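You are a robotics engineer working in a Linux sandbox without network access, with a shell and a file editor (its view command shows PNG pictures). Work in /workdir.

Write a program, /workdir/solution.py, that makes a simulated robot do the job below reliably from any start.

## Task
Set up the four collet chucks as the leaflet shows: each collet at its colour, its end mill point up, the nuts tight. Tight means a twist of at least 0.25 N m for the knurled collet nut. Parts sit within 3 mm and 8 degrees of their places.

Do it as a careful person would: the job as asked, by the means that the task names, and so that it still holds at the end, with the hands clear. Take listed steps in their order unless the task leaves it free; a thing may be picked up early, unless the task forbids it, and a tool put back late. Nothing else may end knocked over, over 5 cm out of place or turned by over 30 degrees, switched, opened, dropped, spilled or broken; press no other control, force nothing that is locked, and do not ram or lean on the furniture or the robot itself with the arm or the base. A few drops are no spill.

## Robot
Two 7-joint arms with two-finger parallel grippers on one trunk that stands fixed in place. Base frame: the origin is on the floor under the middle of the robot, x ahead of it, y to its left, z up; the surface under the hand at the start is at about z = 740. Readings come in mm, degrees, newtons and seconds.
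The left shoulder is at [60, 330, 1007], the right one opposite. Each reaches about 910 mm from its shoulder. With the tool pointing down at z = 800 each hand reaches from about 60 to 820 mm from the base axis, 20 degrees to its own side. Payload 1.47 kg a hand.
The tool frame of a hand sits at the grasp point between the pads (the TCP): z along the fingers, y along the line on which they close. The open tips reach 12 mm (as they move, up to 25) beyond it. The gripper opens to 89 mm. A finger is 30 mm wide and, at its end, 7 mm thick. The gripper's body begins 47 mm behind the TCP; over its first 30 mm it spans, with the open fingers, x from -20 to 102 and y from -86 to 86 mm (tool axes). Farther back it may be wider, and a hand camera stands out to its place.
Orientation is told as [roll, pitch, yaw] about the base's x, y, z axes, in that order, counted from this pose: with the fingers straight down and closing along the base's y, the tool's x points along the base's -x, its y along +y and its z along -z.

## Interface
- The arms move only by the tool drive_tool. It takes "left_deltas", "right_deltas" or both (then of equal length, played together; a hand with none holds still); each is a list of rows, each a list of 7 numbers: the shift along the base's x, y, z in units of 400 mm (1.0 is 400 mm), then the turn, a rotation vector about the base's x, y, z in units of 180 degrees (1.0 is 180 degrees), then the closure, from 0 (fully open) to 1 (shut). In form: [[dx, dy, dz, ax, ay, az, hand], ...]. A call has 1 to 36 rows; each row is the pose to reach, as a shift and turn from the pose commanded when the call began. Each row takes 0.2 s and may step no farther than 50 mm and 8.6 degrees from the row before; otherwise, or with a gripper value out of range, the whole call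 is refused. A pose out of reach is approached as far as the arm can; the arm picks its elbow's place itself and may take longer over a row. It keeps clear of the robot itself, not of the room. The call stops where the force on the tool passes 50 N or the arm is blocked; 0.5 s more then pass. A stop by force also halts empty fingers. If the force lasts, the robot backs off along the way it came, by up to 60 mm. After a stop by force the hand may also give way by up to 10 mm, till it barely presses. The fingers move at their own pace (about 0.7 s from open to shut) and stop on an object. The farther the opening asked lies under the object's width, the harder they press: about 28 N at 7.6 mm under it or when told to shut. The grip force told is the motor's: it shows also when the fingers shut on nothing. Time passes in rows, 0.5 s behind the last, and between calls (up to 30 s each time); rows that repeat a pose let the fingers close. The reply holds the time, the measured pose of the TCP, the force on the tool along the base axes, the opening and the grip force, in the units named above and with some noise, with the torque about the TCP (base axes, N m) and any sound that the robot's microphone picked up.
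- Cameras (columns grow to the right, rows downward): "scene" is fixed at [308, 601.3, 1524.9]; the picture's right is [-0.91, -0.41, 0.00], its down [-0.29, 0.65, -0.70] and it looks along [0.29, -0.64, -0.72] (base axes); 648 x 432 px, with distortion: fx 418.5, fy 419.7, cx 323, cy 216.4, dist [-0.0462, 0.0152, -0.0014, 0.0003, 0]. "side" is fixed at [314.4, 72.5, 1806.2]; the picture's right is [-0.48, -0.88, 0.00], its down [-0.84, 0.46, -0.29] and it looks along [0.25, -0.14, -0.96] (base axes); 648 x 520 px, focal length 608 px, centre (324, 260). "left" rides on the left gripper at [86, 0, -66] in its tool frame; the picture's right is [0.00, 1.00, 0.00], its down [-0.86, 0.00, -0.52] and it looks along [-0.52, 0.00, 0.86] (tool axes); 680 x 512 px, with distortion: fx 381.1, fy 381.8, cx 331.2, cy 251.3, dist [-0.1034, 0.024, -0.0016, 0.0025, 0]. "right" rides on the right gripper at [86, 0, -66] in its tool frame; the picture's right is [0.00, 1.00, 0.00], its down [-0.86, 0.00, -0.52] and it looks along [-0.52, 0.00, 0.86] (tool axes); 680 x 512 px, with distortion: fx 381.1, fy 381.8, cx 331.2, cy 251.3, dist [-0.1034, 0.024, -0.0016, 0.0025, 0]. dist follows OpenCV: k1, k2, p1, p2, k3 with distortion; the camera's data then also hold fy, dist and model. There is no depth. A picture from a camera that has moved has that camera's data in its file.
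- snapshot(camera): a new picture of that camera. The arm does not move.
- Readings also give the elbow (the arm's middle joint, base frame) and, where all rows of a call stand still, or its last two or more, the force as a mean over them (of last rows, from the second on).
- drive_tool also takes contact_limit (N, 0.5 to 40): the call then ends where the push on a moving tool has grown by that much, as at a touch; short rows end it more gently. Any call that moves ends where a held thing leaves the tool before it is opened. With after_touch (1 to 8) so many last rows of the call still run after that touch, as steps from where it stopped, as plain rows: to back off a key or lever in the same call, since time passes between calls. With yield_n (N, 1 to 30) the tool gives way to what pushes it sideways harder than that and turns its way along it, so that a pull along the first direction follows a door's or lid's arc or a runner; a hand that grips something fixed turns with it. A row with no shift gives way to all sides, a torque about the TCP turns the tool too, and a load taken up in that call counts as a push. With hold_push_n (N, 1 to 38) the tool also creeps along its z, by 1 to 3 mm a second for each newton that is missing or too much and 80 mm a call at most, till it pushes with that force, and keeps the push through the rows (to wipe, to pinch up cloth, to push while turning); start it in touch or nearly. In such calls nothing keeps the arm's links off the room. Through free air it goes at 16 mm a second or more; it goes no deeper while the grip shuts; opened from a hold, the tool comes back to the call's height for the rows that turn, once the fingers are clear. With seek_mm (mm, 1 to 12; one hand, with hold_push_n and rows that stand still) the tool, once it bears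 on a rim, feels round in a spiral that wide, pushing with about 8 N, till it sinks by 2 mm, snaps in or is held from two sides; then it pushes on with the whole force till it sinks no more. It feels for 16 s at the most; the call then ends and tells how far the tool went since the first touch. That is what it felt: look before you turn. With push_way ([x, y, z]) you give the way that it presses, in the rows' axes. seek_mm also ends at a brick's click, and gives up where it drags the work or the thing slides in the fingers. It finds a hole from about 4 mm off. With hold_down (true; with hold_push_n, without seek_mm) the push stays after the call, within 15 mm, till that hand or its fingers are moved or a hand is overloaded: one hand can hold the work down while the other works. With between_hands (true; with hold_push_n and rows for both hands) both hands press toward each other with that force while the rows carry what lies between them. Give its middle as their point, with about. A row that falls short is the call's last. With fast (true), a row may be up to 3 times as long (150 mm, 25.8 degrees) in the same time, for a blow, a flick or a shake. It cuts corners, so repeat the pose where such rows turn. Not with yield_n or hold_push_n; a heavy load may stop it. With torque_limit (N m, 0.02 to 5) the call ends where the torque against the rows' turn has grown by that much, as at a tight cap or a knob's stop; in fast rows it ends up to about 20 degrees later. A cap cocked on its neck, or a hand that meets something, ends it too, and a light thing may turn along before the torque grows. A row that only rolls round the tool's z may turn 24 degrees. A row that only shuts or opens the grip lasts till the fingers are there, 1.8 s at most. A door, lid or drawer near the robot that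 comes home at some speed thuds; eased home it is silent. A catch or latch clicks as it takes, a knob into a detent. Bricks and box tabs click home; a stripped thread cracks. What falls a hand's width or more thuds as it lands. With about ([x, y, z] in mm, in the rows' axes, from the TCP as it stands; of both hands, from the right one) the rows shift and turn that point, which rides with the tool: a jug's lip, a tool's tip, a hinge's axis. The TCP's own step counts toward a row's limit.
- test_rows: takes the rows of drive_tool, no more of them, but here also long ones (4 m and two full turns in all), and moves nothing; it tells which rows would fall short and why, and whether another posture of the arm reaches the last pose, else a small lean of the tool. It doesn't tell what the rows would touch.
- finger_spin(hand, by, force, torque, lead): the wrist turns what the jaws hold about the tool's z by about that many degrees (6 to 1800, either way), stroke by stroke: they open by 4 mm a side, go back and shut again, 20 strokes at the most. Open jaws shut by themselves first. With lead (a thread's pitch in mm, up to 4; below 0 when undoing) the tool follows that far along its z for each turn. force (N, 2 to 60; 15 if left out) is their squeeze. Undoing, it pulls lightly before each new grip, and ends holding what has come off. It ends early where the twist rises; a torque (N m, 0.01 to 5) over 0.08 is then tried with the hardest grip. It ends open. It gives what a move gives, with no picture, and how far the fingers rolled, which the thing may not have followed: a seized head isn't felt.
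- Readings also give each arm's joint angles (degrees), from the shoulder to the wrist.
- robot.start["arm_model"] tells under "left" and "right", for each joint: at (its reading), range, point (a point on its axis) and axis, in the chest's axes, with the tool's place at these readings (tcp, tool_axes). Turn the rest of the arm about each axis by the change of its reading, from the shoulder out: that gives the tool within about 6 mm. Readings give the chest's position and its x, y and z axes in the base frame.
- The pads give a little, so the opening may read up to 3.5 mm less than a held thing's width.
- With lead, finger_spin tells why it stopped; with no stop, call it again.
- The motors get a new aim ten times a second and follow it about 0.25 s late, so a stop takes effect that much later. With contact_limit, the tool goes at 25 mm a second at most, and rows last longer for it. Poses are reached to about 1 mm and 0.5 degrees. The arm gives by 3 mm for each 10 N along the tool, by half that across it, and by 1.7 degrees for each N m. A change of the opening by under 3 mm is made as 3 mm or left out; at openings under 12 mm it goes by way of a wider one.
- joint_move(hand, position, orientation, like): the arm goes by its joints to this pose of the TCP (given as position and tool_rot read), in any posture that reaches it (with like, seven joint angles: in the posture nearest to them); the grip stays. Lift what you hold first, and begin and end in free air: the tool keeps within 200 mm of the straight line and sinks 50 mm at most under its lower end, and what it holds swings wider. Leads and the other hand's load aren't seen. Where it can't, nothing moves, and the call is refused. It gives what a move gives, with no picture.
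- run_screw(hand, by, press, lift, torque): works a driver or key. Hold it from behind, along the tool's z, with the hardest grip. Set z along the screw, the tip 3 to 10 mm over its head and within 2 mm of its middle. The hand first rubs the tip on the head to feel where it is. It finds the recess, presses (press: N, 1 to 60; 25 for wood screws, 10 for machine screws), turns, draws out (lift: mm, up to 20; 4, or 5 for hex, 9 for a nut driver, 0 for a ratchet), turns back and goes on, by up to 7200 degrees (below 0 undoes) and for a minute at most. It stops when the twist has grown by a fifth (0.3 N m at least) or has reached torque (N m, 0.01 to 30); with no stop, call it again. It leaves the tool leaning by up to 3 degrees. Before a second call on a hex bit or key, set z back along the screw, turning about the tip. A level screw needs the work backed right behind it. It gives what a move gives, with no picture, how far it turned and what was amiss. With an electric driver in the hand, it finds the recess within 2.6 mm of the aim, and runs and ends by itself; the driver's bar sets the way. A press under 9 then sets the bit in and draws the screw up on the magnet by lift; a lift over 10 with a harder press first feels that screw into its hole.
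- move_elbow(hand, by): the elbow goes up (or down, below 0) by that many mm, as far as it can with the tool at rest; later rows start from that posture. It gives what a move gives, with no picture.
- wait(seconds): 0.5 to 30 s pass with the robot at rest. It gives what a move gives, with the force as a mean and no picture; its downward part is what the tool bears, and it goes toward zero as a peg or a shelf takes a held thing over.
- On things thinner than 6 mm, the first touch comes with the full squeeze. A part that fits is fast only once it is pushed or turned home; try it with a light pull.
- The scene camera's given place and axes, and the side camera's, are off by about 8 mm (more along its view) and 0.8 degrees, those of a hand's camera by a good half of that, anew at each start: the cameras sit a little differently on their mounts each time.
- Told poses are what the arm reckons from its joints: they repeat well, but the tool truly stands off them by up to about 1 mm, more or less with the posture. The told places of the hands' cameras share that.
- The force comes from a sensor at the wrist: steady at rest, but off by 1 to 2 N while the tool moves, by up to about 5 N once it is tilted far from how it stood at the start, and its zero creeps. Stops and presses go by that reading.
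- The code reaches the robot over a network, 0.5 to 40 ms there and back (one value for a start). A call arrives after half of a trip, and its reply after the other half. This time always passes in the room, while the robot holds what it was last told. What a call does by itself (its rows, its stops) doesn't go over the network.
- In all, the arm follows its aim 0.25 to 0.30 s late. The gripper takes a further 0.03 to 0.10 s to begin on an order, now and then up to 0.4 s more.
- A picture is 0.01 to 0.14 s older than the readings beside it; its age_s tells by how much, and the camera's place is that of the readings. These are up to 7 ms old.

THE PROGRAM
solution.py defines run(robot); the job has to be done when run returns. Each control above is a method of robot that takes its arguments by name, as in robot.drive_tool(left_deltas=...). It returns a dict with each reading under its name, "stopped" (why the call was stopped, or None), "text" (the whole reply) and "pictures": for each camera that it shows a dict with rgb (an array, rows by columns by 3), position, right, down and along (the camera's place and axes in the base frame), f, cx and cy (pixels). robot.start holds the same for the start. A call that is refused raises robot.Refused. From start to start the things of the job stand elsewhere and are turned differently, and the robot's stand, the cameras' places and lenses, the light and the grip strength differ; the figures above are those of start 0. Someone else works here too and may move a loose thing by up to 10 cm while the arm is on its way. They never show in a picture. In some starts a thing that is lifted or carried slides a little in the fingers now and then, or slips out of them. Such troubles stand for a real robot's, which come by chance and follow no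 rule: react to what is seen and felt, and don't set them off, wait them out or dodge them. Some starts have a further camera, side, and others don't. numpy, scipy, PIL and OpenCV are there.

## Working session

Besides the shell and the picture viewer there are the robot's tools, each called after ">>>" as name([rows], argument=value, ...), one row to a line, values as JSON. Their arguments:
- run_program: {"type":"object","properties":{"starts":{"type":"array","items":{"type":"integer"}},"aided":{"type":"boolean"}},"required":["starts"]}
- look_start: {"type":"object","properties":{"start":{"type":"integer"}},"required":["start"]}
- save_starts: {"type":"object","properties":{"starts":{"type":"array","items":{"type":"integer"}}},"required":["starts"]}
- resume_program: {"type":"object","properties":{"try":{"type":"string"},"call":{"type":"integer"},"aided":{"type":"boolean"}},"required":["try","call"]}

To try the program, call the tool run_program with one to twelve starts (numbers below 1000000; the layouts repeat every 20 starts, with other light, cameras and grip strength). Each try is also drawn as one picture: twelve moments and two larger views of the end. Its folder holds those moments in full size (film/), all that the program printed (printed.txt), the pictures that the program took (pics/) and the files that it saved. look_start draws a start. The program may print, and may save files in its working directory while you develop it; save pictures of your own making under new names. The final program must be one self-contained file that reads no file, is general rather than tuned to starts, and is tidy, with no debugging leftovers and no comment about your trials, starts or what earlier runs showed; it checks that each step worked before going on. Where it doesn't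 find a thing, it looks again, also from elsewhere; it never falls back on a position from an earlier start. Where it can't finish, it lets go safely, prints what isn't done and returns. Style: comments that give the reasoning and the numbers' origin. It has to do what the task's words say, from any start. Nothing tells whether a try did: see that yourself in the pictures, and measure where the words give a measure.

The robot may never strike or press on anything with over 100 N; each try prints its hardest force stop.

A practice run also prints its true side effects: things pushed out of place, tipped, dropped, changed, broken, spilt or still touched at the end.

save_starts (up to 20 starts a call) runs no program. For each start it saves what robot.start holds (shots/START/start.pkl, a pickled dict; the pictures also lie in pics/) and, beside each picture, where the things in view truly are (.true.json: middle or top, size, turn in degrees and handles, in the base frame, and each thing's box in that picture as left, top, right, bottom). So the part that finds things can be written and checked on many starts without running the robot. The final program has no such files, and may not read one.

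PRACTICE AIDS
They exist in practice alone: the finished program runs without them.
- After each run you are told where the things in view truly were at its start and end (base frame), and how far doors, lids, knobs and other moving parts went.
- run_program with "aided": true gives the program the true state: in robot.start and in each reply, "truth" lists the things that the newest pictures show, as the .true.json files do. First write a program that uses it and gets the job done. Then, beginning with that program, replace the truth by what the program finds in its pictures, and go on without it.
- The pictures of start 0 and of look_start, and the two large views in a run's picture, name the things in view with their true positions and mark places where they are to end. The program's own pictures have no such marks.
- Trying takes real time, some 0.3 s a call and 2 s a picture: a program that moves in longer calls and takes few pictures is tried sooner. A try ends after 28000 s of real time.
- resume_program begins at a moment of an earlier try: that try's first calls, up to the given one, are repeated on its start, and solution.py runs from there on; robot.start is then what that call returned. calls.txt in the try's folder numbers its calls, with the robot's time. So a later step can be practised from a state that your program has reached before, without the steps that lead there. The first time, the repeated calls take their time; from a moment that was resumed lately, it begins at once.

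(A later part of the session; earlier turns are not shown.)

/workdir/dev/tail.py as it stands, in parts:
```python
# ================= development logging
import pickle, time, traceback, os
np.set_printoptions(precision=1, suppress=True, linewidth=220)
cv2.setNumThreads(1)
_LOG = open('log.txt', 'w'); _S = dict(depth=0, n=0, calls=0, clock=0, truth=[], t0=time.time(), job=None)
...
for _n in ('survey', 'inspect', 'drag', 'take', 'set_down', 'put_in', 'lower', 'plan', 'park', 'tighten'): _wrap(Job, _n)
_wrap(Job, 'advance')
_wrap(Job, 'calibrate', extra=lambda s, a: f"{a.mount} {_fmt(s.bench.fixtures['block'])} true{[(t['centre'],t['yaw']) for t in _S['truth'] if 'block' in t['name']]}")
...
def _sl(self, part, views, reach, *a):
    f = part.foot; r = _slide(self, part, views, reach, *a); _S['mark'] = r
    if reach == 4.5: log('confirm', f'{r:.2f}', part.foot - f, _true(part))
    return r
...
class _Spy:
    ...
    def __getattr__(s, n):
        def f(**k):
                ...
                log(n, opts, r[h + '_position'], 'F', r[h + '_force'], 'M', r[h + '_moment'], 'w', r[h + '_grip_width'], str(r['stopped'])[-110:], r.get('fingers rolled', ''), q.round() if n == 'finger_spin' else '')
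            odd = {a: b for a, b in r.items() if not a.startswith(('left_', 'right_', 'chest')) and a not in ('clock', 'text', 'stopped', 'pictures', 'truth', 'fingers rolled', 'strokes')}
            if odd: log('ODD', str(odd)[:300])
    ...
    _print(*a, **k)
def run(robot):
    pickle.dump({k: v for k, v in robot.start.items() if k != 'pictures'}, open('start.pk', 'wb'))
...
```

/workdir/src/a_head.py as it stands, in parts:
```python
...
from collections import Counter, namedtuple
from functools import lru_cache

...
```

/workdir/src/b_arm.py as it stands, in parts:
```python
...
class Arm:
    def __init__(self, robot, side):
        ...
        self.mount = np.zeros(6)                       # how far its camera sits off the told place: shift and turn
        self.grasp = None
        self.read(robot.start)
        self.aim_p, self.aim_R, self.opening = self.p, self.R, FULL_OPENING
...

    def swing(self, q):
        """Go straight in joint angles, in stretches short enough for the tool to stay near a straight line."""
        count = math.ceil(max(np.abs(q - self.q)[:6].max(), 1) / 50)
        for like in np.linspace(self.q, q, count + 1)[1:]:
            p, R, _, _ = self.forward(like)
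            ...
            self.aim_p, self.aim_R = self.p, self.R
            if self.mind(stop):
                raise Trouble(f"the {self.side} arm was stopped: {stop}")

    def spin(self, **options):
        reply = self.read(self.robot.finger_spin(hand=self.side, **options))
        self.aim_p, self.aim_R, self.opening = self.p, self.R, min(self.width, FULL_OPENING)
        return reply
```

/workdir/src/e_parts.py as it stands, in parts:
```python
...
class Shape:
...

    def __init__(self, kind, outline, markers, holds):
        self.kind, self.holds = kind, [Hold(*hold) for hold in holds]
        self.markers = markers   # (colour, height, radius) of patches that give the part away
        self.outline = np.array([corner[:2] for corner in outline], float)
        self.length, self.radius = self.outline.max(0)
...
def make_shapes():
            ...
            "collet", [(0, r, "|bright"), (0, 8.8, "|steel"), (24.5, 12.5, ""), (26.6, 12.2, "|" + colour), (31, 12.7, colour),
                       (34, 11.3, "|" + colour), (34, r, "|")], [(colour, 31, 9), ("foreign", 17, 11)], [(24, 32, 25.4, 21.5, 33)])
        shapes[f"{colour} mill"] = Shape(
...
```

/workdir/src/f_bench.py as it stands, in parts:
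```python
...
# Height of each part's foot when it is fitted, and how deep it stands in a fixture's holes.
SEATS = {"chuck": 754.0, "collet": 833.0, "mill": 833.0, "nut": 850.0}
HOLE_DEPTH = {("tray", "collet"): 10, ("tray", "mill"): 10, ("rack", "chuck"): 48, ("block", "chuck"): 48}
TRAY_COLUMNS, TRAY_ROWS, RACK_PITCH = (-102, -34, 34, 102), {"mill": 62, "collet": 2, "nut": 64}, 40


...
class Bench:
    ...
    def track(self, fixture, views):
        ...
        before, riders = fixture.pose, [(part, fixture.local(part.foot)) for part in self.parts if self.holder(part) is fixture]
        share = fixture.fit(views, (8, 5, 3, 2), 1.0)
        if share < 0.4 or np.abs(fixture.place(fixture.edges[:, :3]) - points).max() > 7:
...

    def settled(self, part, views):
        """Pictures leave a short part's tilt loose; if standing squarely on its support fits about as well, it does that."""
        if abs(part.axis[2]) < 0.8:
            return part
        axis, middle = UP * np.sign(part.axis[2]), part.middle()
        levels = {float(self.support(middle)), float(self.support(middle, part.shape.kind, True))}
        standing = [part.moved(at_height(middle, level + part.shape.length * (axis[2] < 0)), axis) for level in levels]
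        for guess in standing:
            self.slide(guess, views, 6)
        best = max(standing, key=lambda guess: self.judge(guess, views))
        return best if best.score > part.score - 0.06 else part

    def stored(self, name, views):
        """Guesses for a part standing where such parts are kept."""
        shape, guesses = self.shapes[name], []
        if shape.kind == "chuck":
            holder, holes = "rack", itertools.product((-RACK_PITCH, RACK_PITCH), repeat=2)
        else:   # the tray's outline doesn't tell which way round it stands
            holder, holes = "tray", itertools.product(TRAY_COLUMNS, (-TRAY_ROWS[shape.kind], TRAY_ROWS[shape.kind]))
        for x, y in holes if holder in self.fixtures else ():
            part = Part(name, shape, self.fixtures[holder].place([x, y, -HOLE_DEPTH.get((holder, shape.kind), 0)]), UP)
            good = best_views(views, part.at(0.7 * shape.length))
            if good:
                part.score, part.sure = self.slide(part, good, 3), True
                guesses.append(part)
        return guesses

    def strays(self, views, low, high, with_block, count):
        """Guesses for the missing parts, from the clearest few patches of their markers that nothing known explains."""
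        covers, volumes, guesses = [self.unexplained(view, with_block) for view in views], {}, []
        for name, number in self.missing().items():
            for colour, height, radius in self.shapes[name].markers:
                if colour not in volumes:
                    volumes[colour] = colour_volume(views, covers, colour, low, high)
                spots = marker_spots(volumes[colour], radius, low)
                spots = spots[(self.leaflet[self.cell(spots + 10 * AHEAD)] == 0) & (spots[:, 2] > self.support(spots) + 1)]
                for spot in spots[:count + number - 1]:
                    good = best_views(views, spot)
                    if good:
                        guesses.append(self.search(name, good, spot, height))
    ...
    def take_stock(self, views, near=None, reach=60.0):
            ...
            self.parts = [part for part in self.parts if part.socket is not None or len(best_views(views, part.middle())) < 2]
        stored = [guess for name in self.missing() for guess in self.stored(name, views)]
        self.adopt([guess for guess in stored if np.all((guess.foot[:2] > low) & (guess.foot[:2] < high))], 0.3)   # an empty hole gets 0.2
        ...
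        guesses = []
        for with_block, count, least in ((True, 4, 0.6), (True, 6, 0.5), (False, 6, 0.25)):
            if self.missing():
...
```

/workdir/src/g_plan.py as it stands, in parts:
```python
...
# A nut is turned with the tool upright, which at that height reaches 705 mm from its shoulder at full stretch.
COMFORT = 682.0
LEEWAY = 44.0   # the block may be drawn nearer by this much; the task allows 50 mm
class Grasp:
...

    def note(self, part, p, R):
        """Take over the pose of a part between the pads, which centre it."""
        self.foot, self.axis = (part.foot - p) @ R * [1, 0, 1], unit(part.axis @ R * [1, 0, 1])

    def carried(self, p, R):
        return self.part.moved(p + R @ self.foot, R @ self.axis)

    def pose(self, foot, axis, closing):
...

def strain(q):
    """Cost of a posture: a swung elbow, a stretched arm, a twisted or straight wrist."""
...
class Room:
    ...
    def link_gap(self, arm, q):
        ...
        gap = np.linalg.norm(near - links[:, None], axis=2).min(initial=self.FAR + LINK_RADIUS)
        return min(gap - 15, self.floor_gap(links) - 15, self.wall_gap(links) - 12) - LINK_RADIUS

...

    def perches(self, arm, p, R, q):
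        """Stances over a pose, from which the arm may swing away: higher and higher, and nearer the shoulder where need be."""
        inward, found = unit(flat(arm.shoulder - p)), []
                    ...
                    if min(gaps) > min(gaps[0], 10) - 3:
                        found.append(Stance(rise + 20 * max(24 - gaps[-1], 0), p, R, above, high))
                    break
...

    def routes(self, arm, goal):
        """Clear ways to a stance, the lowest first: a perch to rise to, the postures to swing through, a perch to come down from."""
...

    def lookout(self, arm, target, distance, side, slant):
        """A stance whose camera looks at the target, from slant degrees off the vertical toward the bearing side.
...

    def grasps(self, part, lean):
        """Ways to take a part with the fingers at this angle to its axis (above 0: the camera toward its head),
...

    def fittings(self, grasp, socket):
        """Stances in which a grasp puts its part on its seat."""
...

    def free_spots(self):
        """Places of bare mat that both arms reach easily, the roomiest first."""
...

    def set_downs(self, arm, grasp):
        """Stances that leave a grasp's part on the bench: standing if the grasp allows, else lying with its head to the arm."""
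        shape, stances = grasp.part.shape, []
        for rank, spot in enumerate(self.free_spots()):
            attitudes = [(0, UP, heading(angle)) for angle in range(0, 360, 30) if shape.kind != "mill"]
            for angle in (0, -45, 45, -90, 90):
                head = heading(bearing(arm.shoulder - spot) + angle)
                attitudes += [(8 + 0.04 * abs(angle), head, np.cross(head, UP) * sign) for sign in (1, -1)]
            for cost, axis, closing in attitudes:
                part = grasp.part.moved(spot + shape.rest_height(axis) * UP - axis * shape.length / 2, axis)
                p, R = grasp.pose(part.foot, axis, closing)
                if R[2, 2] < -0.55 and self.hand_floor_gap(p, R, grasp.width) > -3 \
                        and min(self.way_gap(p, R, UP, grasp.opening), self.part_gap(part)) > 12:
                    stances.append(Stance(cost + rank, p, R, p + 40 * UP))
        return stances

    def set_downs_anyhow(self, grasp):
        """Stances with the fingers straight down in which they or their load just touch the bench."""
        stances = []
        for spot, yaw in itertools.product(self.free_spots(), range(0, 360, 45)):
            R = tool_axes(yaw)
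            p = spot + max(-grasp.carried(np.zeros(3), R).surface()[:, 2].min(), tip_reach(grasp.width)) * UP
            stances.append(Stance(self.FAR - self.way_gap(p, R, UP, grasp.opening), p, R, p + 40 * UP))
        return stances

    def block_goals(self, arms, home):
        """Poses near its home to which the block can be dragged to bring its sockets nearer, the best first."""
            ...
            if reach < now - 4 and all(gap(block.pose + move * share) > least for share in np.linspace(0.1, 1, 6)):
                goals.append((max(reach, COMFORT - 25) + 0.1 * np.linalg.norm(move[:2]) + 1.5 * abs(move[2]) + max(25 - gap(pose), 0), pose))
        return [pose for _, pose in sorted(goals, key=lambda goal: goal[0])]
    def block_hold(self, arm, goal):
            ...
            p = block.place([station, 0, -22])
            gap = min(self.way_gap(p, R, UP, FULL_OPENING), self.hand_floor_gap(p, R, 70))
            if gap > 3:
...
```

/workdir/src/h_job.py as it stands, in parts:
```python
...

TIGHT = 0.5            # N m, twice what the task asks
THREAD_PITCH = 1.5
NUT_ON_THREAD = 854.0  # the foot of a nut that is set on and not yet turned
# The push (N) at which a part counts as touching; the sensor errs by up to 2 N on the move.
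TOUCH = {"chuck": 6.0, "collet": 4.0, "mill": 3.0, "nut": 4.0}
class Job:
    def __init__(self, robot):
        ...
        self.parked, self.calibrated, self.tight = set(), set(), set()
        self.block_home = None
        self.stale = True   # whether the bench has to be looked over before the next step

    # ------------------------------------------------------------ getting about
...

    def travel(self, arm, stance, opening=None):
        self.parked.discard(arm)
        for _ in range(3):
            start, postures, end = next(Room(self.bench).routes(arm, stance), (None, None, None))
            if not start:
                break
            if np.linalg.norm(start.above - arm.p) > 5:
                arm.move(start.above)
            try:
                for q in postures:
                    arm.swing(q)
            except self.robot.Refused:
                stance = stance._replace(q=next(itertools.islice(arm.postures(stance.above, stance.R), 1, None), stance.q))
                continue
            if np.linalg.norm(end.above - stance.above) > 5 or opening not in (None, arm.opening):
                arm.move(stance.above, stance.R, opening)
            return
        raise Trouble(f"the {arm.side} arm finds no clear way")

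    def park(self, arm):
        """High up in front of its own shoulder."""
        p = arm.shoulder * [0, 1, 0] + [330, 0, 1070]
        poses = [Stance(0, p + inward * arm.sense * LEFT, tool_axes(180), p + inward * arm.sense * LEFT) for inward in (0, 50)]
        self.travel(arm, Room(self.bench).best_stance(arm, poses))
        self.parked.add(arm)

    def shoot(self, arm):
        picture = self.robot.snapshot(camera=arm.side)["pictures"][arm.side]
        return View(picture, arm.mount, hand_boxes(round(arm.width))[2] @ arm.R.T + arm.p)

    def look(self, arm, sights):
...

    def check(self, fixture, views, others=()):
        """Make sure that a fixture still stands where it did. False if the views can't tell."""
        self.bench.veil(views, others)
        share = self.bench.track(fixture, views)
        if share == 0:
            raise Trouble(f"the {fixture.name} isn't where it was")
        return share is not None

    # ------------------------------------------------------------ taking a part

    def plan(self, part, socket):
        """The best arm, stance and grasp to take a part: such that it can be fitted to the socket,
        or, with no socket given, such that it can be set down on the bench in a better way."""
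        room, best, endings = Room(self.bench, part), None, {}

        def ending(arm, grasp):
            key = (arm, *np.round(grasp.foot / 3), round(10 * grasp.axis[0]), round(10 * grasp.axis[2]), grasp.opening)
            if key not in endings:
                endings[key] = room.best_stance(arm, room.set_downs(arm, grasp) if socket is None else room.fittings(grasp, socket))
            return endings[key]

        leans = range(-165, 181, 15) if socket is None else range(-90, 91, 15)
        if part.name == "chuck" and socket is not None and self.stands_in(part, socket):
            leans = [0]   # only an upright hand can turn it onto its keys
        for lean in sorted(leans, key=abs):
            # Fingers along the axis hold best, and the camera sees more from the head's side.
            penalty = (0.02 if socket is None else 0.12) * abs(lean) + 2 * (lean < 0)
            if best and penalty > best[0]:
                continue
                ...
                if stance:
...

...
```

```bash
cd /workdir && rm -rf dev/src_016 && cp -r src dev/src_016 && python3 - <<'EOF'
exec(open('dev/ed.py').read())
# ---- parts: resting attitude
sub('e','''    def __init__(self, kind, outline, markers, holds):
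        self.kind, self.holds = kind, [Hold(*hold) for hold in holds]
        self.markers = markers   # (colour, height, radius) of patches that give the part away
''','''    def __init__(self, kind, outline, markers, holds, lying_rise=0.0):
        self.kind, self.holds = kind, [Hold(*hold) for hold in holds]
        self.markers = markers         # (colour, height, radius) of patches that give the part away
        self.lying_rise = lying_rise   # the upward share of its axis when it lies on its side
''')
sub('e','''[(colour, 31, 9), ("foreign", 17, 11)], [(24, 32, 25.4, 21.5, 33)])''','''[(colour, 31, 9), ("foreign", 17, 11)], [(24, 32, 25.4, 21.5, 33)], 0.15)''')
between('f','    def settled(self, part, views):','    def strays(','''    def settled(self, part, views):
        """Pictures leave height and tilt loose; if resting squarely on its support fits about as well, the part does that."""
        shape, middle, standing = part.shape, part.middle(), abs(part.axis[2]) > 0.8
        rise = np.sign(part.axis[2]) if standing else shape.lying_rise
        level = float(self.support(middle))
        if abs(part.axis[2] - rise) > 0.35 or not standing and self.support(np.array([part.foot, part.at(shape.length)])).max() > level:
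            return part
        axis = math.sqrt(1 - rise ** 2) * heading(bearing(part.axis)) + rise * UP
        guesses = [part.moved(at_height(middle, z + shape.rest_height(axis)) - axis * shape.length / 2, axis)
                   for z in {level, float(self.support(middle, shape.kind, standing))}]
        for guess in guesses:
            self.slide(guess, views, 6)
            guess.fit(views, (3, 2, 1.5), np.diag([3.3, 3.3, 0, 0, 0, 10])[[0, 1, 5]])
        best = max(guesses, key=lambda guess: self.judge(guess, views))
        return best if best.score > part.score - 0.06 else part

    def standing(self, name, views, feet):
        """Guesses for a part that stands upright at about one of these places."""
        guesses = []
        for foot in feet:
            part = Part(name, self.shapes[name], foot, UP)
            good = best_views(views, part.at(0.7 * part.shape.length))
            if good:
                part.score = self.slide(part, good, 3)
                guesses.append(part)
        return guesses

    def homes(self, kind):
        """The places where parts of a kind are kept. The tray's outline doesn't tell which way round it stands."""
        holder, holes = ("rack", itertools.product((-RACK_PITCH, RACK_PITCH), repeat=2)) if kind == "chuck" \\
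            else ("tray", itertools.product(TRAY_COLUMNS, (-TRAY_ROWS[kind], TRAY_ROWS[kind])))
        return [self.fixtures[holder].place([x, y, -HOLE_DEPTH.get((holder, kind), 0)]) for x, y in holes if holder in self.fixtures]

    def open_seats(self, kind):
        """The places on the block where a part of this kind would come to rest if it were let go over them."""
        return [self.seat(kind, socket) + rise * UP for socket in range(4) if len(self.fitted(socket)) == KINDS.index(kind)
                for rise in UNTURNED[kind]]

''')
sub('f','''SEATS = {"chuck": 754.0, "collet": 833.0, "mill": 833.0, "nut": 850.0}
''','''SEATS = {"chuck": 754.0, "collet": 833.0, "mill": 833.0, "nut": 850.0}
NUT_ON_THREAD = 4.0   # a nut that is set on and not yet turned stands this much higher
UNTURNED = {"chuck": (0, KEY_HEIGHT), "collet": (0,), "mill": (0,), "nut": (NUT_ON_THREAD,)}
''')
between('f','        stored = [guess for name in self.missing()','        for with_block, count, least in','''
        def standing(places):
            return [guess for name in self.missing() for guess in self.standing(
                name, views, [foot for foot in places(self.shapes[name].kind) if np.all((foot[:2] > low) & (foot[:2] < high))])]

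        stored = standing(self.homes)
        for guess in stored:
            guess.sure = True
        self.adopt(stored, 0.3)   # an empty hole gets 0.2
        # What is clear is taken first, as each part found makes the fainter ones stand out.
        guesses = standing(self.open_seats)
''')
sub('h','NUT_ON_THREAD = 854.0  # the foot of a nut that is set on and not yet turned\n','')
sub('h','TIGHT = 0.5            # N m','TIGHT = 0.5   # N m')
sub('f','share = fixture.fit(views, (8, 5, 3, 2), 1.0)','share = fixture.fit(views, (8, 5, 3, 2), [1, 1, 15])   # a close view of one end tells little about the yaw')

# ---- grasps
between('g','    def note(self, part, p, R):','    def carried(','''    def note(self, part, p, R):
        """Take over the pose of a part between the pads, which centre it and square it up."""
        axis = part.axis @ R
        self.axis = unit(axis * (LEFT if abs(axis[1]) > 0.8 else 1 - LEFT))
        self.foot = (part.middle() - p) @ R * (1 - LEFT) - self.axis * part.shape.length / 2

''')
sub('g','''def strain(q):''','''def side_holds(part, lean):
    """Tool poses, each with a cost and its hold, that have the jaws across a part and the fingers
    at this angle to its axis (above 0: the camera toward its head)."""
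    sin, cos = math.sin(math.radians(lean)), math.cos(math.radians(lean))
    axis, beyond = np.array([sin, 0, -cos]), np.array([math.copysign(1, sin) * cos, 0, abs(sin)])
    for rank, hold in enumerate(part.shape.holds):
        # The finger's corner goes as far as the hold allows, and a slanting finger crosses the axis.
        station = hold.lowest + 15 * abs(sin) if abs(lean) <= 90 else hold.highest - 15 * abs(sin)
        grasp = Grasp(part, tip_reach(hold.width) * UP - station * axis - 12 * abs(sin) * beyond, axis, hold.width, 0)
        for angle in range(0, 360, 15):
            yield 8 * rank, hold, *grasp.pose(part.foot, part.axis, heading(angle) @ frames_about(part.axis, UP))


def end_holds(part):
    """The like with the jaws on a part's two ends, for one that has rolled against something."""
    hold = Hold(0, 8, part.shape.length, 0, 0)
    for closing, lean, across in itertools.product((part.axis, -part.axis), range(-45, 46, 15), range(-18, 19, 3)):
        if hold.width < FULL_OPENING - 5:
            R = turn(closing * lean) @ frames_about(closing, -UP)[[1, 2, 0]].T
            yield 0.05 * abs(lean) + 0.1 * abs(across), hold, part.middle() - R @ [across, 0, tip_reach(hold.width) - 10], R


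def strain(q):''')
between('g','    def grasps(self, part, lean):','    def fittings(','''    def grasps(self, part, holds):
        """Those of the holds that there is room for, as stances, each with its grasp. The room is one without that part."""
        surface, found = part.surface(), []
        for cost, hold, p, R in holds:
            if R[2, 2] > -0.55 or abs(R[2, 1]) > 0.55:   # from above, with the jaws about level
                continue
            way = unit(UP - R[2, 1] * R[:, 1])
            # Only a thin end mill needs the tips right down on the bench.
            lack = max((0.5 if part.shape.kind == "mill" else 2.5) - self.hand_floor_gap(p, R, hold.width), 0) / way[2]
            for rise, spare in itertools.product((lack, lack + 3, lack + 7), (20, 11)):
                at, grasp = p + rise * way, Grasp(part, None, None, hold.width, min(hold.width + spare, FULL_OPENING))
                grasp.note(part, at, R)
                purchase = grasp.purchase(hold)
                if purchase < 3.5 or self.hand_gap(at, R, hold.width, surface) < -2:
                    break
                if self.hand_floor_gap(at, R, grasp.opening) < 0.3:
                    continue
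                gap = min(self.way_gap(at, R, way, grasp.opening), self.hand_gap(at, R, hold.width) + 2,
                          *(self.hand_gap(at + way * up, R, grasp.opening, surface) + 3 for up in (0, 15, 30)))
                if gap > 1.5:
                    flaws = max(8 - purchase, 0) + 1.5 * max(7 - gap, 0) + 2 * (spare < 20) + 12 * abs(R[2, 1])
                    found.append((Stance(cost + flaws, at, R, at + 50 * way), grasp))
                    if gap > 5:
                        break
        return found

''')
between('g','    def set_downs(self, arm, grasp):','    def block_goals(','''    def set_downs(self, arm, grasp):
        """Stances that leave a grasp's part on the bench: standing if the grasp allows, else lying with its head to the arm,
        and failing that in any way that brings it down low."""
        shape, stances = grasp.part.shape, []
        for rank, spot in enumerate(self.spots):
            attitudes = [(0, UP, heading(angle)) for angle in range(0, 360, 30) if shape.kind != "mill"]
            for angle in (0, -45, 45, -90, 90):
                head = heading(bearing(arm.shoulder - spot) + angle)
                attitudes += [(8 + 0.04 * abs(angle), head, np.cross(head, UP) * sign) for sign in (1, -1)]
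            poses = [(cost, *grasp.pose(spot + shape.rest_height(axis) * UP - axis * shape.length / 2, axis, closing))
                     for cost, axis, closing in attitudes if grasp.axis[1] == 0]
            for yaw, lean in itertools.product(range(0, 360, 90), (0, -30, 30)):
                R = tool_axes(yaw, lean)
                load = grasp.carried(np.zeros(3), R)
                under = shape.rest_height(load.axis) - load.middle()[2]
                fall = max(-(hand_boxes(grasp.width)[2] @ R[2]).min() - under, 0)
                poses.append((25 + fall + 0.05 * abs(lean), spot + (under + fall) * UP, R))
            for cost, p, R in poses:
                if R[2, 2] < -0.55 and self.hand_floor_gap(p, R, grasp.width) > -3 \\
                        and min(self.way_gap(p, R, UP, grasp.opening), self.part_gap(grasp.carried(p, R))) > 12:
                    stances.append(Stance(cost + rank, p, R, p + 40 * UP))
        return stances

''')
sub('g','''    def free_spots(self):''','''    @cached_property
    def spots(self):''')
sub('a','from functools import lru_cache','from functools import cached_property, lru_cache')
sub('g','self.hand_floor_gap(p, R, 70))','self.hand_floor_gap(p, R, 2 * block.width + 2))')
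sub('g','COMFORT = 682.0','COMFORT = 690.0')
sub('g','max(reach, COMFORT - 25) + 0.1 * np.linalg.norm(move[:2]) + 1.5 * abs(move[2])','max(reach, COMFORT - 30) + 0.1 * np.linalg.norm(move[:2]) + 3 * abs(move[2])')
sub('g','self.wall_gap(links) - 12) - LINK_RADIUS','self.wall_gap(links) - 12) - LINK_RADIUS - arm.caution')
sub('b','''        self.grasp = None
        self.read(robot.start)''','''        self.caution = 0.0                             # added to its links' clearance once they have met something
        self.grasp = None
        self.read(robot.start)''')

# ---- routes
sub('g','''    def perches(self, arm, p, R, q):
        """Stances over a pose, from which the arm may swing away: higher and higher, and nearer the shoulder where need be."""''',
'''    def perches(self, arm, p, R, q, wish):
        """Stances over a pose, best about the wished rise, from which the arm may swing away; nearer the shoulder where need be."""''')
sub('g','Stance(rise + 20 * max(24 - gaps[-1], 0), p, R, above, high)','Stance(abs(rise - wish) + 20 * max(24 - gaps[-1], 0), p, R, above, high)')
between('g','    def routes(self, arm, goal):','    def lookout(','''    def route(self, arm, goal, refusals):
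        """A clear way to a stance: a perch to rise to, the postures to swing through, and a perch to come down from.
        It is as low as can be; where the robot has refused that, higher, and then roundabout."""
        wish = 80 * min(refusals, 2)
        pairs = sorted(itertools.product(self.perches(arm, arm.p, arm.R, arm.q, wish), self.perches(arm, goal.above, goal.R, goal.q, wish)),
                       key=lambda pair: pair[0].cost + pair[1].cost)
        for start, end in pairs if refusals < 3 else ():
            if self.swing_clear(arm, start.q, end.q):
                return start, [end.q], end
        # By way of a posture drawn at random, farther and farther off the straight way.
        rng = np.random.default_rng(refusals)
        for spread in np.linspace(8 + 3 * refusals, 40, 150):
            start, end = pairs[rng.integers(len(pairs))]
            via = np.clip((start.q + end.q) / 2 + spread * rng.normal(size=7), arm.limits[:, 0] + 15, arm.limits[:, 1] - 15)
            if via[3] > 45 and self.tool_gap(arm, *arm.forward(via)[:2]) > 24 and self.link_gap(arm, via) > 0 \\
                    and self.swing_clear(arm, start.q, via) and self.swing_clear(arm, via, end.q):
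                return start, [via, end.q], end
        raise Trouble(f"the {arm.side} arm finds no clear way")

    def off_the_wall(self, arm):
        """The posture that the steepest way out leads to, for an arm that stands too near a wall."""
        def gap(q):
            return min(self.link_gap(arm, q), self.tool_gap(arm, *arm.forward(q)[:2]) - 20)

        q, steps = arm.q, np.c_[list(itertools.product((0, -2, 2), repeat=3)), np.zeros((27, 4))]
        for _ in range(30):
            if gap(q) < 0:
                q = max(q + steps, key=gap)
        return q

''')
between('h','    def travel(self, arm, stance, opening=None):','    def shoot(','''    def travel(self, arm, stance, opening=None):
        self.parked.discard(arm)
        for refusals in range(8):
            start, postures, end = Room(self.bench).route(arm, stance, refusals)
            if np.linalg.norm(start.above - arm.p) > 5:
                arm.move(start.above)
            try:
                for q in postures:
                    arm.swing(q)
            except self.robot.Refused:
                others = list(arm.postures(stance.above, stance.R))
                if refusals and others:
                    stance = stance._replace(q=others[refusals % len(others)])
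                continue
            if np.linalg.norm(end.above - stance.above) > 5 or opening not in (None, arm.opening):
                arm.move(stance.above, stance.R, opening)
            return
        raise Trouble(f"the robot refuses every way for the {arm.side} arm")

    def park(self, arm):
        """In front of its own shoulder, so high that the other arm passes underneath."""
        p = at_height(arm.shoulder + 240 * AHEAD, 1230)
        poses = [Stance(0, p + inward * arm.sense * LEFT, tool_axes(180), p + inward * arm.sense * LEFT) for inward in (0, 50, 100)]
        stance = Room(self.bench).best_stance(arm, poses)
        if not stance:
            raise Trouble(f"the {arm.side} arm has no room to wait")
        self.travel(arm, stance)
        self.parked.add(arm)

''')
sub('b','''            if self.mind(stop):
                raise Trouble(f"the {self.side} arm was stopped: {stop}")
''','''            if self.mind(stop):
                if retreat:
                    self.caution += 15
                    self.swing(came_from, retreat=False)
                raise Trouble(f"the {self.side} arm was stopped: {stop}")
''')
sub('b','''    def swing(self, q):
        """Go straight in joint angles, in stretches short enough for the tool to stay near a straight line."""
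        count = math.ceil(max(np.abs(q - self.q)[:6].max(), 1) / 50)
''','''    def swing(self, q, retreat=True):
        """Go straight in joint angles, in stretches short enough for the tool to stay near a straight line.
        An arm that meets something goes back the way it came."""
        came_from, count = self.q, math.ceil(max(np.abs(q - self.q)[:6].max(), 1) / 50)
''')

# ---- the job
between('h','    def check(self, fixture, views, others=()):','    def close_on(','''    def check(self, fixture, views, others=()):
        """Make sure that a fixture still stands where it did, as far as the views can tell."""
        self.bench.veil(views, others)
        if self.bench.track(fixture, views) == 0:
            raise Trouble(f"the {fixture.name} isn't where it was")

    # ------------------------------------------------------------ taking a part

    def plan(self, part, socket):
        """The best arm, stance and grasp to take a part: such that it can be fitted to the socket,
        or, with no socket given, such that it can be set down on the bench in a better way."""
        room, best, endings = Room(self.bench, part), None, {}

        def ending(arm, grasp):
            key = (arm, *np.round(grasp.foot / 3), *np.round(10 * grasp.axis), grasp.opening)
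            if key not in endings:
                endings[key] = room.best_stance(arm, room.set_downs(arm, grasp) if socket is None else room.fittings(grasp, socket))
            return endings[key]

        def repeats(stance):
            return sum(np.linalg.norm(stance.p - miss.p) < 12 and np.linalg.norm(turn_between(stance.R, miss.R)) < 25 for miss in self.misses)

        # Fingers along the axis hold best, and the camera sees more from the head's side.
        if socket is None:
            families = [(0.02 * abs(lean) + 2 * (lean < 0), side_holds(part, lean)) for lean in range(-165, 181, 15)] + [(10, end_holds(part))]
        elif part.name == "chuck" and self.stands_in(part, socket):   # only an upright hand can turn it onto its keys
            families = [(0, side_holds(part, 0))]
        else:
            families = [(0.12 * abs(lean) + 2 * (lean < 0), side_holds(part, lean)) for lean in range(-90, 91, 15)]
        for penalty, holds in sorted(families, key=lambda family: family[0]):
            if best and penalty > best[0]:
                break
            options = room.grasps(part, holds)
            grasps = {id(stance.p): grasp for stance, grasp in options}
            stances = [stance._replace(cost=stance.cost + 12 * repeats(stance)) for stance, _ in options]
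            for arm in self.arms:
                stance = room.best_stance(arm, stances, lambda stance, _: ending(arm, grasps[id(stance.p)]))
                if stance:
                    grasp = grasps[id(stance.p)]
                    cost = penalty + stance.cost + ending(arm, grasp).cost
                    if not best or cost < best[0]:
                        best = (cost, arm, stance, grasp)
        return best and best[1:]

''')
between('h','    def close_on(self, arm, p, width, grounded=False):','        grasp.note(part, arm.p, arm.R)','''    def close_on(self, arm, p, width, grounded=False):
        """Come down to p and shut the jaws on something of this width; grounded, with the tips just off the bench."""
        came_from, lunge = arm.aim_p, (tip_reach(width) - tip_reach(arm.opening)) * grounded   # the tips advance as the jaws shut
        touched = arm.feel(p - (4 + lunge) * grounded * UP, 3.5)
        if arm.p[2] + lunge > p[2] + 4:
            arm.move(came_from)
            raise Trouble(f"the {arm.side} hand met something on its way in")
        if touched or grounded:
            arm.move(arm.p + (lunge + 0.6) * UP)
        arm.grip(0)
        # The pads give a little, but the end mills differ by only 2 mm.
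        found, (under, over) = arm.width, (0.9, 0.9) if width < 15 else (3.5, 1.5)
        if not width - under < found < width + over:
            arm.grip(min(max(width, found) + 12, FULL_OPENING))
            arm.move(came_from)
            raise Misfit(f"the {arm.side} hand found {found:.1f} mm in place of {width:.1f}")

    def last_look(self, arm, part):
        """Someone may have moved the part, and the arm's small errors show from here."""
        bench, view, holder = self.bench, self.shoot(arm), self.bench.holder(part)
        if holder:
            self.check(holder, [view])
        eye = view.pose()[0]
        bench.veil([view], [other for other in bench.parts if other.socket is None
                            and np.linalg.norm(other.middle() - eye) < np.linalg.norm(part.middle() - eye)])
        # One view shows a short part's place on its support; of others, only where they are across the view.
        squat = abs(part.axis[2]) > 0.99 and part.shape.kind != "mill"
        if np.mean(view.shows(part.surface())) > 0.4 and bench.slide(part, [view], 4.5, [AHEAD, LEFT] if squat else [unit(flat(arm.R[:, 1]))]) < 0.24:
            raise Trouble(f"the {part.name} isn't where it was")

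    def take(self, arm, stance, grasp):
        bench, part = self.bench, grasp.part
        planned, holder = part.foot, bench.holder(part)
        self.misses.append(stance)   # till the jaws have shut on the part
        self.go(arm, stance, grasp.opening)
        self.last_look(arm, part)
        shift = part.foot - planned
        arm.move(stance.above + shift, stance.R)
        try:
            self.close_on(arm, stance.p + shift, grasp.width, Room(bench).hand_floor_gap(stance.p, stance.R, grasp.width) < 2)
        except Misfit:
            bench.ghosts.append(part)
            raise
        self.misses.pop()
''')
sub('h','''        self.block_home = None
''','''        self.block_home = None
        self.misses = []    # stances in which a grasp has failed, so that the next try differs
''')
sub('h','''            arm.grasp.note(slid, arm.p, arm.R)
        return before, after
''','''            arm.grasp.note(slid, arm.p, arm.R)
''')
sub('h','room.best_stance(arm, room.set_downs(arm, arm.grasp)) or room.best_stance(arm, room.set_downs_anyhow(arm.grasp))','room.best_stance(arm, room.set_downs(arm, arm.grasp))')
between('h','        if not self.check(block, [view], [arm.grasp.carried(arm.p, arm.R)]):','        p, R = arm.grasp.pose(bench.seat','''        self.check(block, [view], [arm.grasp.carried(arm.p, arm.R)])
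''')
sub('h','if self.proud(arm) > self.guided(kind):','if self.proud(arm) > SLACK[kind] + 1:')
sub('h','if self.proud(arm) < self.guided(kind):','if self.proud(arm) < SLACK[kind] + 1:')
between('h','    @staticmethod\n    def guided(kind):','    def find_keys','')
between('h','    def height_seen(self, arm, part, socket, expected=0.0):','    def put_in(','''    def height_seen(self, arm, part, socket, expected=None):
        """How far over its seat the part is seen to stand in the socket; None if it isn't there.
        Two slanting views decide, unless the view from where the hand is bears out an expected height."""
        bench, block, kind = self.bench, self.bench.fixtures["block"], part.shape.kind
        across = block.pose[2] + 90 - bearing(block.socket(socket) - arm.shoulder)
        sights = [(bench.seat(kind, socket) + 0.8 * part.shape.length * UP, 190, across + side, 45) for side in (0, 180)]
        for closely in (False, True)[expected is None:]:
            views = self.look(arm, sights) if closely else [self.shoot(arm)]
            if not views:
                return None
            part.foot, part.axis = bench.seat(kind, socket), UP
            self.check(block, views, [part])
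            bench.veil(views, but=part)
            part.foot = bench.seat(kind, socket) + 4.5 * UP
            mark = bench.slide(part, views, 7.5, [UP])
            height = part.foot[2] - SEATS[kind]
            if closely or mark > 0.27 and abs(height - expected) < 2:
                return height if mark > 0.2 else None

    def confirm(self, arm, part, socket, expected=None):
        """Count a part as fitted if it is seen on its seat. One that stands proud is left to be taken and put in once more."""
        kind, height = part.shape.kind, self.height_seen(arm, part, socket, expected)
        if height is None:
            self.bench.ghosts.append(part)
            raise Trouble(f"the {kind} isn't seen in the {COLOURS[socket]} socket")
        part.sure = True
        if height < UNTURNED[kind][0] + 3:
            part.socket, part.foot = socket, self.bench.seat(kind, socket)

''')
between('h','        expected = max(self.proud(arm), 0) if kind == "chuck"','    def tighten(','''        # The other parts drop home by themselves, but a chuck does only where it was felt to.
        expected = None if kind == "chuck" and (arm.grasp.lean() > 8 or abs(self.proud(arm)) > 1.5) else UNTURNED[kind][0]
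        bench.parts.append(self.let_go(arm))
        self.confirm(arm, bench.parts[-1], socket, expected)

''')
sub('h','at_height(block.socket(socket), NUT_ON_THREAD + hold.lowest + tip_reach(hold.width)), tool_axes','bench.seat("nut", socket) + (NUT_ON_THREAD + hold.lowest + tip_reach(hold.width)) * UP, tool_axes')
sub('h','stances.append(Stance(max(10 - gap, 0), p, R, p + 50 * UP))','stances.append(Stance(max(10 - gap, 0), p, R, p + 45 * UP))')
sub('h','height = self.height_seen(arm, nut, socket)','height = self.height_seen(arm, nut, socket, 0.0)')
sub('h','''            if not part.sure:
                self.inspect(part)
                return
''','''            if not part.sure:
                if self.stands_in(part, socket):
                    self.confirm(self.nearest_arm(part.foot), part, socket)
                else:
                    self.inspect(part)
                return
''')
between('h','    def done(self, kind, socket):','    def withdraw(','''    def due(self, socket):
        """The kind of part whose step is next at a socket; None once its nut is tight."""
        return None if socket in self.tight else KINDS[min(len(self.bench.fitted(socket)), len(KINDS) - 1)]

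    def work_on(self, kind, socket):
        """Carry one of the leaflet's steps through, looking afresh after every mishap."""
        mishaps = 0
        for _ in range(16):
            if self.due(socket) != kind or mishaps > 3:
                return
            try:
                if self.stale:
                    self.regroup(slant=25 * (mishaps // 2))
                    self.stale = False
                self.advance(kind, socket)
            except (Trouble, self.robot.Refused) as trouble:
                print(f"{kind} for the {COLOURS[socket]} socket: {trouble}; looking again")
                mishaps, self.stale = mishaps + 1, True

''')
between('h','    def run(self):\n        left_undone','\n\ndef run(robot)','''    def run(self):
        # A step that had to be put off gets further turns, as the parts that were in its way go to their places.
        for kind in 2 * KINDS:
            for socket in 2 * tuple(range(4)):
                self.work_on(kind, socket)
        self.withdraw()
        for socket in range(4):
            print(f"The {COLOURS[socket]} chuck is " + (f"NOT DONE, from its {self.due(socket)} on." if self.due(socket) else "set up."))
''')
sub('h','''        for arm in self.arms:
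            if arm.grasp:
                self.set_down(arm)
        self.survey(slant)''','''        for arm in self.arms:
            if arm.grasp:
                self.set_down(arm)
            elif not self.bench.fixtures:   # an arm may start out with its elbow right at a wall
                away = Room(self.bench).off_the_wall(arm)
                if np.any(away != arm.q):
                    arm.swing(away)
        self.survey(slant)''')
sub('h','''    def has(self, kind, socket):
        return any(part.shape.kind == kind for part in self.bench.fitted(socket))

''','')
sub('h','        if self.has(kind, socket):\n','        if len(bench.fitted(socket)) == len(KINDS):\n')
EOF
cat > dev/t1.py <<'EOF'
exec(open('dev/rp.py').read())
for s in range(20):
    r=Rb(); r.start=pickle.load(open(f'shots/{s}/start.pkl','rb')); J=Job(r); room=Room(J.bench)
    for a in J.arms:
        q=room.off_the_wall(a)
        if np.any(q!=a.q):
            print(s,a.side,a.q.round().astype(int),(q-a.q)[:3],a.p.round(),a.forward(q)[0].round(),[round(room.link_gap(a,x)) for x in np.linspace(a.q,q,7)],[round(room.tool_gap(a,*a.forward(x)[:2])) for x in np.linspace(a.q,q,4)])
for a in J.arms:
    p = at_height(a.shoulder + 240 * AHEAD, 1230); print([q.round() for q in a.postures(p,tool_axes(180))][:1])
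    for d in (680,690,695,700): print(d,[q.round() for q in a.postures(at_height(a.shoulder+d*AHEAD,879+45),tool_axes(180))][:1])
EOF
python3 dev/t1.py
```

```text
1 right [  18  -25   -2  122   -1   83 -164] [-6.  6.  6.] [ 396. -239. 1085.] [ 402. -238. 1049.] [-17, -14, -10, -7, -4, -1, 2] [40, 40, 40, 40]
2 right [-67 -16  43 122  12  70 151] [ 6. -6.  6.] [ 454. -465. 1008.] [ 473. -382. 1024.] [-53, -38, -23, -8, 8, 23, 25] [-67, -39, -10, 20]
4 right [  45  -22  -26  116  -10   84 -159] [10. 10. 10.] [ 429. -254. 1091.] [ 384. -124. 1042.] [-53, -45, -36, -27, -17, -6, 5] [40, 40, 40, 40]
5 right [-61 -34  35 120  18  88 148] [ 4. -2.  4.] [ 397. -405. 1090.] [ 405. -357. 1087.] [12, 20, 25, 25, 25, 25, 25] [-6, 10, 26, 40]
7 right [-60 -41  32 126  20  90 146] [ 2. -2.  2.] [ 363. -392. 1085.] [ 366. -370. 1087.] [25, 25, 25, 25, 25, 25, 25] [7, 14, 22, 29]
10 right [-67 -23  35 120  13  80 143] [10. -8. 10.] [ 410. -493. 1060.] [ 442. -361. 1074.] [-67, -45, -22, 1, 25, 25, 25] [-94, -50, -4, 40]
11 right [-70 -26  43 115  18  85 148] [ 4. -4.  4.] [ 433. -433. 1083.] [ 443. -378. 1087.] [-17, -6, 4, 14, 25, 25, 25] [-35, -17, 3, 22]
13 right [-69 -20  44 122  14  73 149] [ 6. -6.  6.] [ 448. -457. 1019.] [ 465. -375. 1031.] [-42, -28, -13, 2, 18, 25, 25] [-59, -31, -2, 27]
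17 right [-62 -39  34 123  20  91 146] [ 2. -2.  2.] [ 375. -397. 1094.] [ 379. -373. 1095.] [25, 25, 25, 25, 25, 25, 25] [2, 10, 18, 26]
18 right [-74 -30  42 120  20  84 142] [ 6. -6.  6.] [ 411. -452. 1068.] [ 428. -375. 1070.] [-24, -10, 5, 19, 25, 25, 25] [-53, -27, 0, 27]
19 right [  54  -37  -30  124  -18   89 -150] [-6. 22. 22.] [ 375. -272. 1090.] [ 353. -178. 1015.] [-109, -92, -74, -56, -37, -18, 2] [40, 40, 40, 40]
[array([ -0., -35.,   0., 103.,  -0., 112.,  -0.])]
680 [array([-0., 48.,  0., 54., -0., 78., -0.])]
690 [array([-0., 52.,  0., 47., -0., 81., -0.])]
695 [array([-0., 54.,  0., 43., -0., 83., -0.])]
700 []
[array([ -0., -35.,   0., 103.,  -0., 112.,  -0.])]
680 [array([-0., 48.,  0., 54., -0., 78., -0.])]
690 [array([-0., 52.,  0., 47., -0., 81., -0.])]
695 [array([-0., 54.,  0., 43., -0., 83., -0.])]
700 []
```

```bash
cd /workdir && python3 - <<'EOF'
exec(open('dev/ed.py').read())
t='/workdir/dev/tail.py'
sub(t,"'fingers rolled', 'strokes')}","'fingers rolled', 'strokes', 'stops so far') and not a.startswith(('hardest', 'stopped')) and 'joints allow' not in a}")
sub(t,"def run(robot):","""DROP = float(os.environ.get('DROP', 0)) or DROP_RATE
_rng = np.random.default_rng(); _travel = Job.travel
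def _tr(self, arm, stance, opening=None):
    if arm.grasp and _S.get('drops', 0) < DROP_MAX and _rng.random() < DROP * DROP_KIND[arm.grasp.part.shape.kind]:
        _S['drops'] = _S.get('drops', 0) + 1
        start, postures, end = Room(self.bench).route(arm, stance, 0); share = _rng.uniform(-0.3, 1.0)
        self.parked.discard(arm)
        if share > 0:
            if np.linalg.norm(start.above - arm.p) > 5: arm.move(start.above)
            arm.swing(arm.q + share * (postures[0] - arm.q))
        log('DROP', _fmt(arm.grasp.carried(arm.p, arm.R)))
        g, arm.grasp = arm.grasp, None; arm.grip(min(g.width + 5, 89)); arm.grip(min(g.width + 30, 89))
        raise Trouble('dropped on purpose')
    return _travel(self, arm, stance, opening)
Job.travel = _tr
def run(robot):""")
sub(t,"import pickle, time, traceback, os\n","import pickle, time, traceback, os\nDROP_RATE, DROP_MAX, DROP_KIND = 0.0, 6, dict(chuck=0.5, collet=1, mill=1.3, nut=0.8)\n")
sub(t,"_wrap(Job, 'advance')","_wrap(Job, 'advance'); _wrap(Job, 'confirm')")
sub(t,"log('confirm',","log('lastlook',")
EOF
cat > dev/t1.py <<'EOF'
exec(open('dev/rp.py').read())
# all plans of a layout, from the state after the first survey
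for d in sys.argv[1:]:
    N=len(glob.glob(d+'/v*.pk'))
    n=next(n for n in range(N) if len(pickle.load(open(f'{d}/v{n:03d}.pk','rb'))['parts'])>=15)
    J,B,a,p=state(d,n); out=[]; t=time.time()
    room=Room(B); blk=B.fixtures['block']
    if stretch(blk,blk.pose,J.arms)>COMFORT:
        G=room.block_goals(J.arms,blk.pose); print('stretch',stretch(blk,blk.pose,J.arms),G[0]-blk.pose,stretch(blk,G[0],J.arms),[bool(room.block_hold(x,G[0])) for x in J.arms]); blk.pose=G[0]
    for kind in KINDS:
        for k in range(4):
            P=[p for p in B.parts if p.name==part_name(kind,k) and p.socket is None]
            if not P: out.append('absent'); continue
            p=max(P,key=lambda p:p.axis[2]); pl=J.plan(p,k); how=''
            if not pl: pl=J.plan(p,None); how='RE:'
            out.append(f"{how}{pl[0].side[0]}{pl[1].cost:.0f}/{pl[2].lean():.0f}" if pl else f'NONE{p.middle().round()}')
            p.socket=k; p.foot=B.seat(kind,k); p.axis=UP
        out.append('|')
    print(d[5:],*out,round(time.time()-t),flush=True)
EOF
(python3 dev/t1.py runs/015_start1 runs/015_start3 runs/016_start4 runs/016_start6 runs/016_start7 > /tmp/a.txt 2>&1 &  python3 dev/t1.py runs/016_start11 runs/016_start12 runs/016_start13 runs/016_start18 runs/016_start19 > /tmp/b.txt 2>&1; wait; cat /tmp/a.txt /tmp/b.txt)
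```

```text
015_start1 l0/0 l0/0 l0/0 l0/0 | r1/0 r5/0 r1/0 r1/0 | r1/15 r1/0 r2/0 r1/0 | l2/0 r1/0 r2/0 r5/0 | 30
stretch 710.0954295005719 [-38.11  22.     0.  ] 666.2674604331327 [True, True]
015_start3 l0/0 l0/0 l0/0 l0/0 | r0/0 r6/30 r0/0 r3/15 | r0/0 r1/0 r1/15 r1/15 | r1/0 r1/0 r3/0 r2/15 | 27
016_start4 l0/0 l0/0 l0/0 l0/0 | l5/30 r5/15 r0/0 r1/0 | r3/30 r1/15 r2/0 r1/0 | l2/0 r4/15 r4/0 RE:l2/135 | 35
stretch 722.2129527110487 [-41.35  15.05   0.  ] 678.213997352445 [True, True]
016_start6 l0/0 l0/0 l0/0 l0/0 | r3/15 r7/15 r3/15 r3/15 | r1/15 r1/15 r1/15 r2/30 | r4/15 r3/15 l5/15 r5/30 | 44
016_start7 l0/0 l0/0 l0/0 l0/0 | r4/15 r3/15 r0/0 r0/0 | r1/15 r1/15 r0/0 r0/0 | l6/15 r1/0 r7/0 r2/15 | 32
016_start11 l0/0 l1/15 l1/15 r1/15 | r0/0 r3/15 r0/0 r0/0 | r0/0 r0/0 r0/0 r1/15 | r2/0 r1/0 r2/0 RE:r3/135 | 25
016_start12 l0/0 l0/0 l0/0 r3/45 | r1/0 r4/15 l2/15 r5/30 | r1/0 r1/0 r1/15 r2/30 | r2/0 r2/0 l3/15 r5/30 | 34
016_start13 l0/0 l0/0 l0/0 l0/0 | r0/0 r5/0 r0/0 r0/0 | r0/0 r0/0 r0/0 r0/0 | r2/0 r1/0 r1/0 r2/0 | 16
016_start18 l0/0 l0/0 l0/0 r8/75 | r0/0 r0/0 r0/0 r0/0 | r0/0 r0/0 r0/0 r0/0 | r1/0 r1/0 r2/0 r5/0 | 18
stretch 724.6169176394402 [-38.11 -22.     0.  ] 680.7212826885419 [True, True]
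016_start19 l0/0 l0/0 l0/0 l2/15 | r1/0 r5/0 r0/0 r0/0 | r0/0 r0/0 r0/0 r1/15 | r1/0 r2/0 r5/0 r2/15 | 22
```

```bash
cd /workdir && cat > dev/mc.py <<'EOF'
exec(open('dev/rp.py').read())
# graspability of parts dropped at random and rolled against things
d=sys.argv[1]; rng=np.random.default_rng(int(sys.argv[2]))
N=len(glob.glob(d+'/v*.pk'))
n=next(n for n in range(N) if len(pickle.load(open(f'{d}/v{n:03d}.pk','rb'))['parts'])>=15)
res=Counter()
for trial in range(int(sys.argv[3])):
    J,B,a,p=state(d,n); blk=B.fixtures['block']
    kind=rng.choice(['mill','mill','collet','nut']); sock=rng.integers(4)
    for kd in KINDS[:KINDS.index(kind)+1]:
        for k in range(4):
            if (kd,k)==(kind,sock): break
            q=[p for p in B.parts if p.name==part_name(kd,k) and p.socket is None][0]; q.socket=k; q.foot=B.seat(kd,k); q.axis=UP
    m=[p for p in B.parts if p.name==part_name(kind,sock) and p.socket is None][0]; room=Room(B,m); home=m.middle()
    def put(c,ax):
        z=float(B.support(at_height(c,800)))
        q=m.moved(at_height(c,z+m.shape.rest_height(ax))-ax*m.shape.length/2,ax)
        S=q.surface(); ok=room.part_gap(q)>0 and room.floor_gap(S)>-0.5 and B.inside(S).all() and (B.support(S+UP*50)==z).mean()>0.7 and not (B.leaflet[B.cell(S)]>25).any()
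        return q if ok else None
    while True:
        c=home+rng.uniform()*(blk.socket(sock)-home)+rng.normal(size=3)*50; h=rng.uniform(0,360)
        ax=heading(h)*math.sqrt(1-m.shape.lying_rise**2)+UP*m.shape.lying_rise; q=put(c,ax)
        if q: break
    roll=rng.exponential(50); hit=False
    for s in np.arange(1,roll,1.0):
        q2=put(c+s*heading(h+90),ax)
        if not q2: hit=True; break
        q=q2
    m.foot,m.axis=q.foot,q.axis; t=time.time()
    pl=J.plan(m,sock); how='direct'
    if not pl:
        pl=J.plan(m,None); how='none' if not pl else 'ends' if pl[2].axis[1] else 'side'
    res[kind,how]+=1
    if how in('none','ends'): print(how,m.name,m.middle().round(),round(h),'hit' if hit else '',B.holder(m) and B.holder(m).name,round(time.time()-t),flush=True)
print(d,B.low,B.high,{k:f.pose.round() for k,f in B.fixtures.items()},sorted(res.items()))
EOF
(timeout 560 python3 dev/mc.py runs/016_start7 1 45 > /tmp/a.txt 2>&1 &  timeout 560 python3 dev/mc.py runs/016_start11 2 45 > /tmp/b.txt 2>&1; wait; cat /tmp/a.txt /tmp/b.txt)
```

```text
none yellow mill [ 668. -190.  744.] 175 hit None 0
none yellow collet [ 751. -276.  751.] 161  None 0
none yellow mill [594.  77. 752.] 217 hit None 0
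ends nut [687.   7. 761.] 34 hit None 8
none yellow mill [ 708. -249.  760.] 234  tray 1
none red mill [629. -42. 743.] 8 hit None 0
ends red mill [ 685. -339.  759.] 132  tray 1
none yellow mill [780. -72. 744.] 290 hit None 1
none red mill [672.  71. 805.] 333 hit block 2
none yellow mill [558. -98. 744.] 18 hit None 0
none yellow mill [785. -33. 744.] 260 hit None 1
runs/016_start7 [ 252. -620.] [950. 600.] {'block': array([600.,  29., 220.]), 'tray': array([ 635., -330.,   90.]), 'rack': array([619., 270.,  90.])} [((np.str_('collet'), 'direct'), 9), ((np.str_('collet'), 'none'), 1), ((np.str_('mill'), 'direct'), 11), ((np.str_('mill'), 'ends'), 1), ((np.str_('mill'), 'none'), 8), ((np.str_('mill'), 'side'), 5), ((np.str_('nut'), 'direct'), 9), ((np.str_('nut'), 'ends'), 1)]
ends yellow collet [ 653. -252.  767.] 321 hit tray 7
ends nut [ 559. -224.  761.] 158 hit None 7
none green mill [ 594. -236.  745.] 188 hit None 1
ends red mill [ 689. -356.  759.] 7 hit tray 1
none red mill [ 491. -220.  743.] 337 hit None 0
ends red mill [ 604. -290.  759.] 107  tray 1
ends red mill [ 608. -353.  759.] 67  tray 1
ends yellow collet [ 743. -341.  751.] 74 hit None 1
ends green collet [ 608. -291.  767.] 102 hit tray 3
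ends blue mill [ 684. -199.  746.] 4 hit None 2
ends blue mill [ 747. -259.  746.] 127 hit None 3
none red mill [ 426. -136.  743.] 57  None 0
none red mill [ 754. -433.  743.] 137 hit None 0
ends red collet [ 683. -270.  767.] 237 hit tray 4
none red collet [ 616. -361.  767.] 147  tray 2
ends blue mill [ 696. -204.  746.] 355 hit None 1
ends red collet [ 631. -389.  767.] 197 hit tray 2
runs/016_start11 [ 248. -664.] [950. 544.] {'block': array([ 601., -142.,    4.]), 'tray': array([ 636., -379.,   90.]), 'rack': array([619., 223.,  90.])} [((np.str_('collet'), 'direct'), 8), ((np.str_('collet'), 'ends'), 5), ((np.str_('collet'), 'none'), 1), ((np.str_('mill'), 'direct'), 10), ((np.str_('mill'), 'ends'), 6), ((np.str_('mill'), 'none'), 4), ((np.str_('mill'), 'side'), 1), ((np.str_('nut'), 'direct'), 8), ((np.str_('nut'), 'ends'), 1), ((np.str_('nut'), 'side'), 1)]
```

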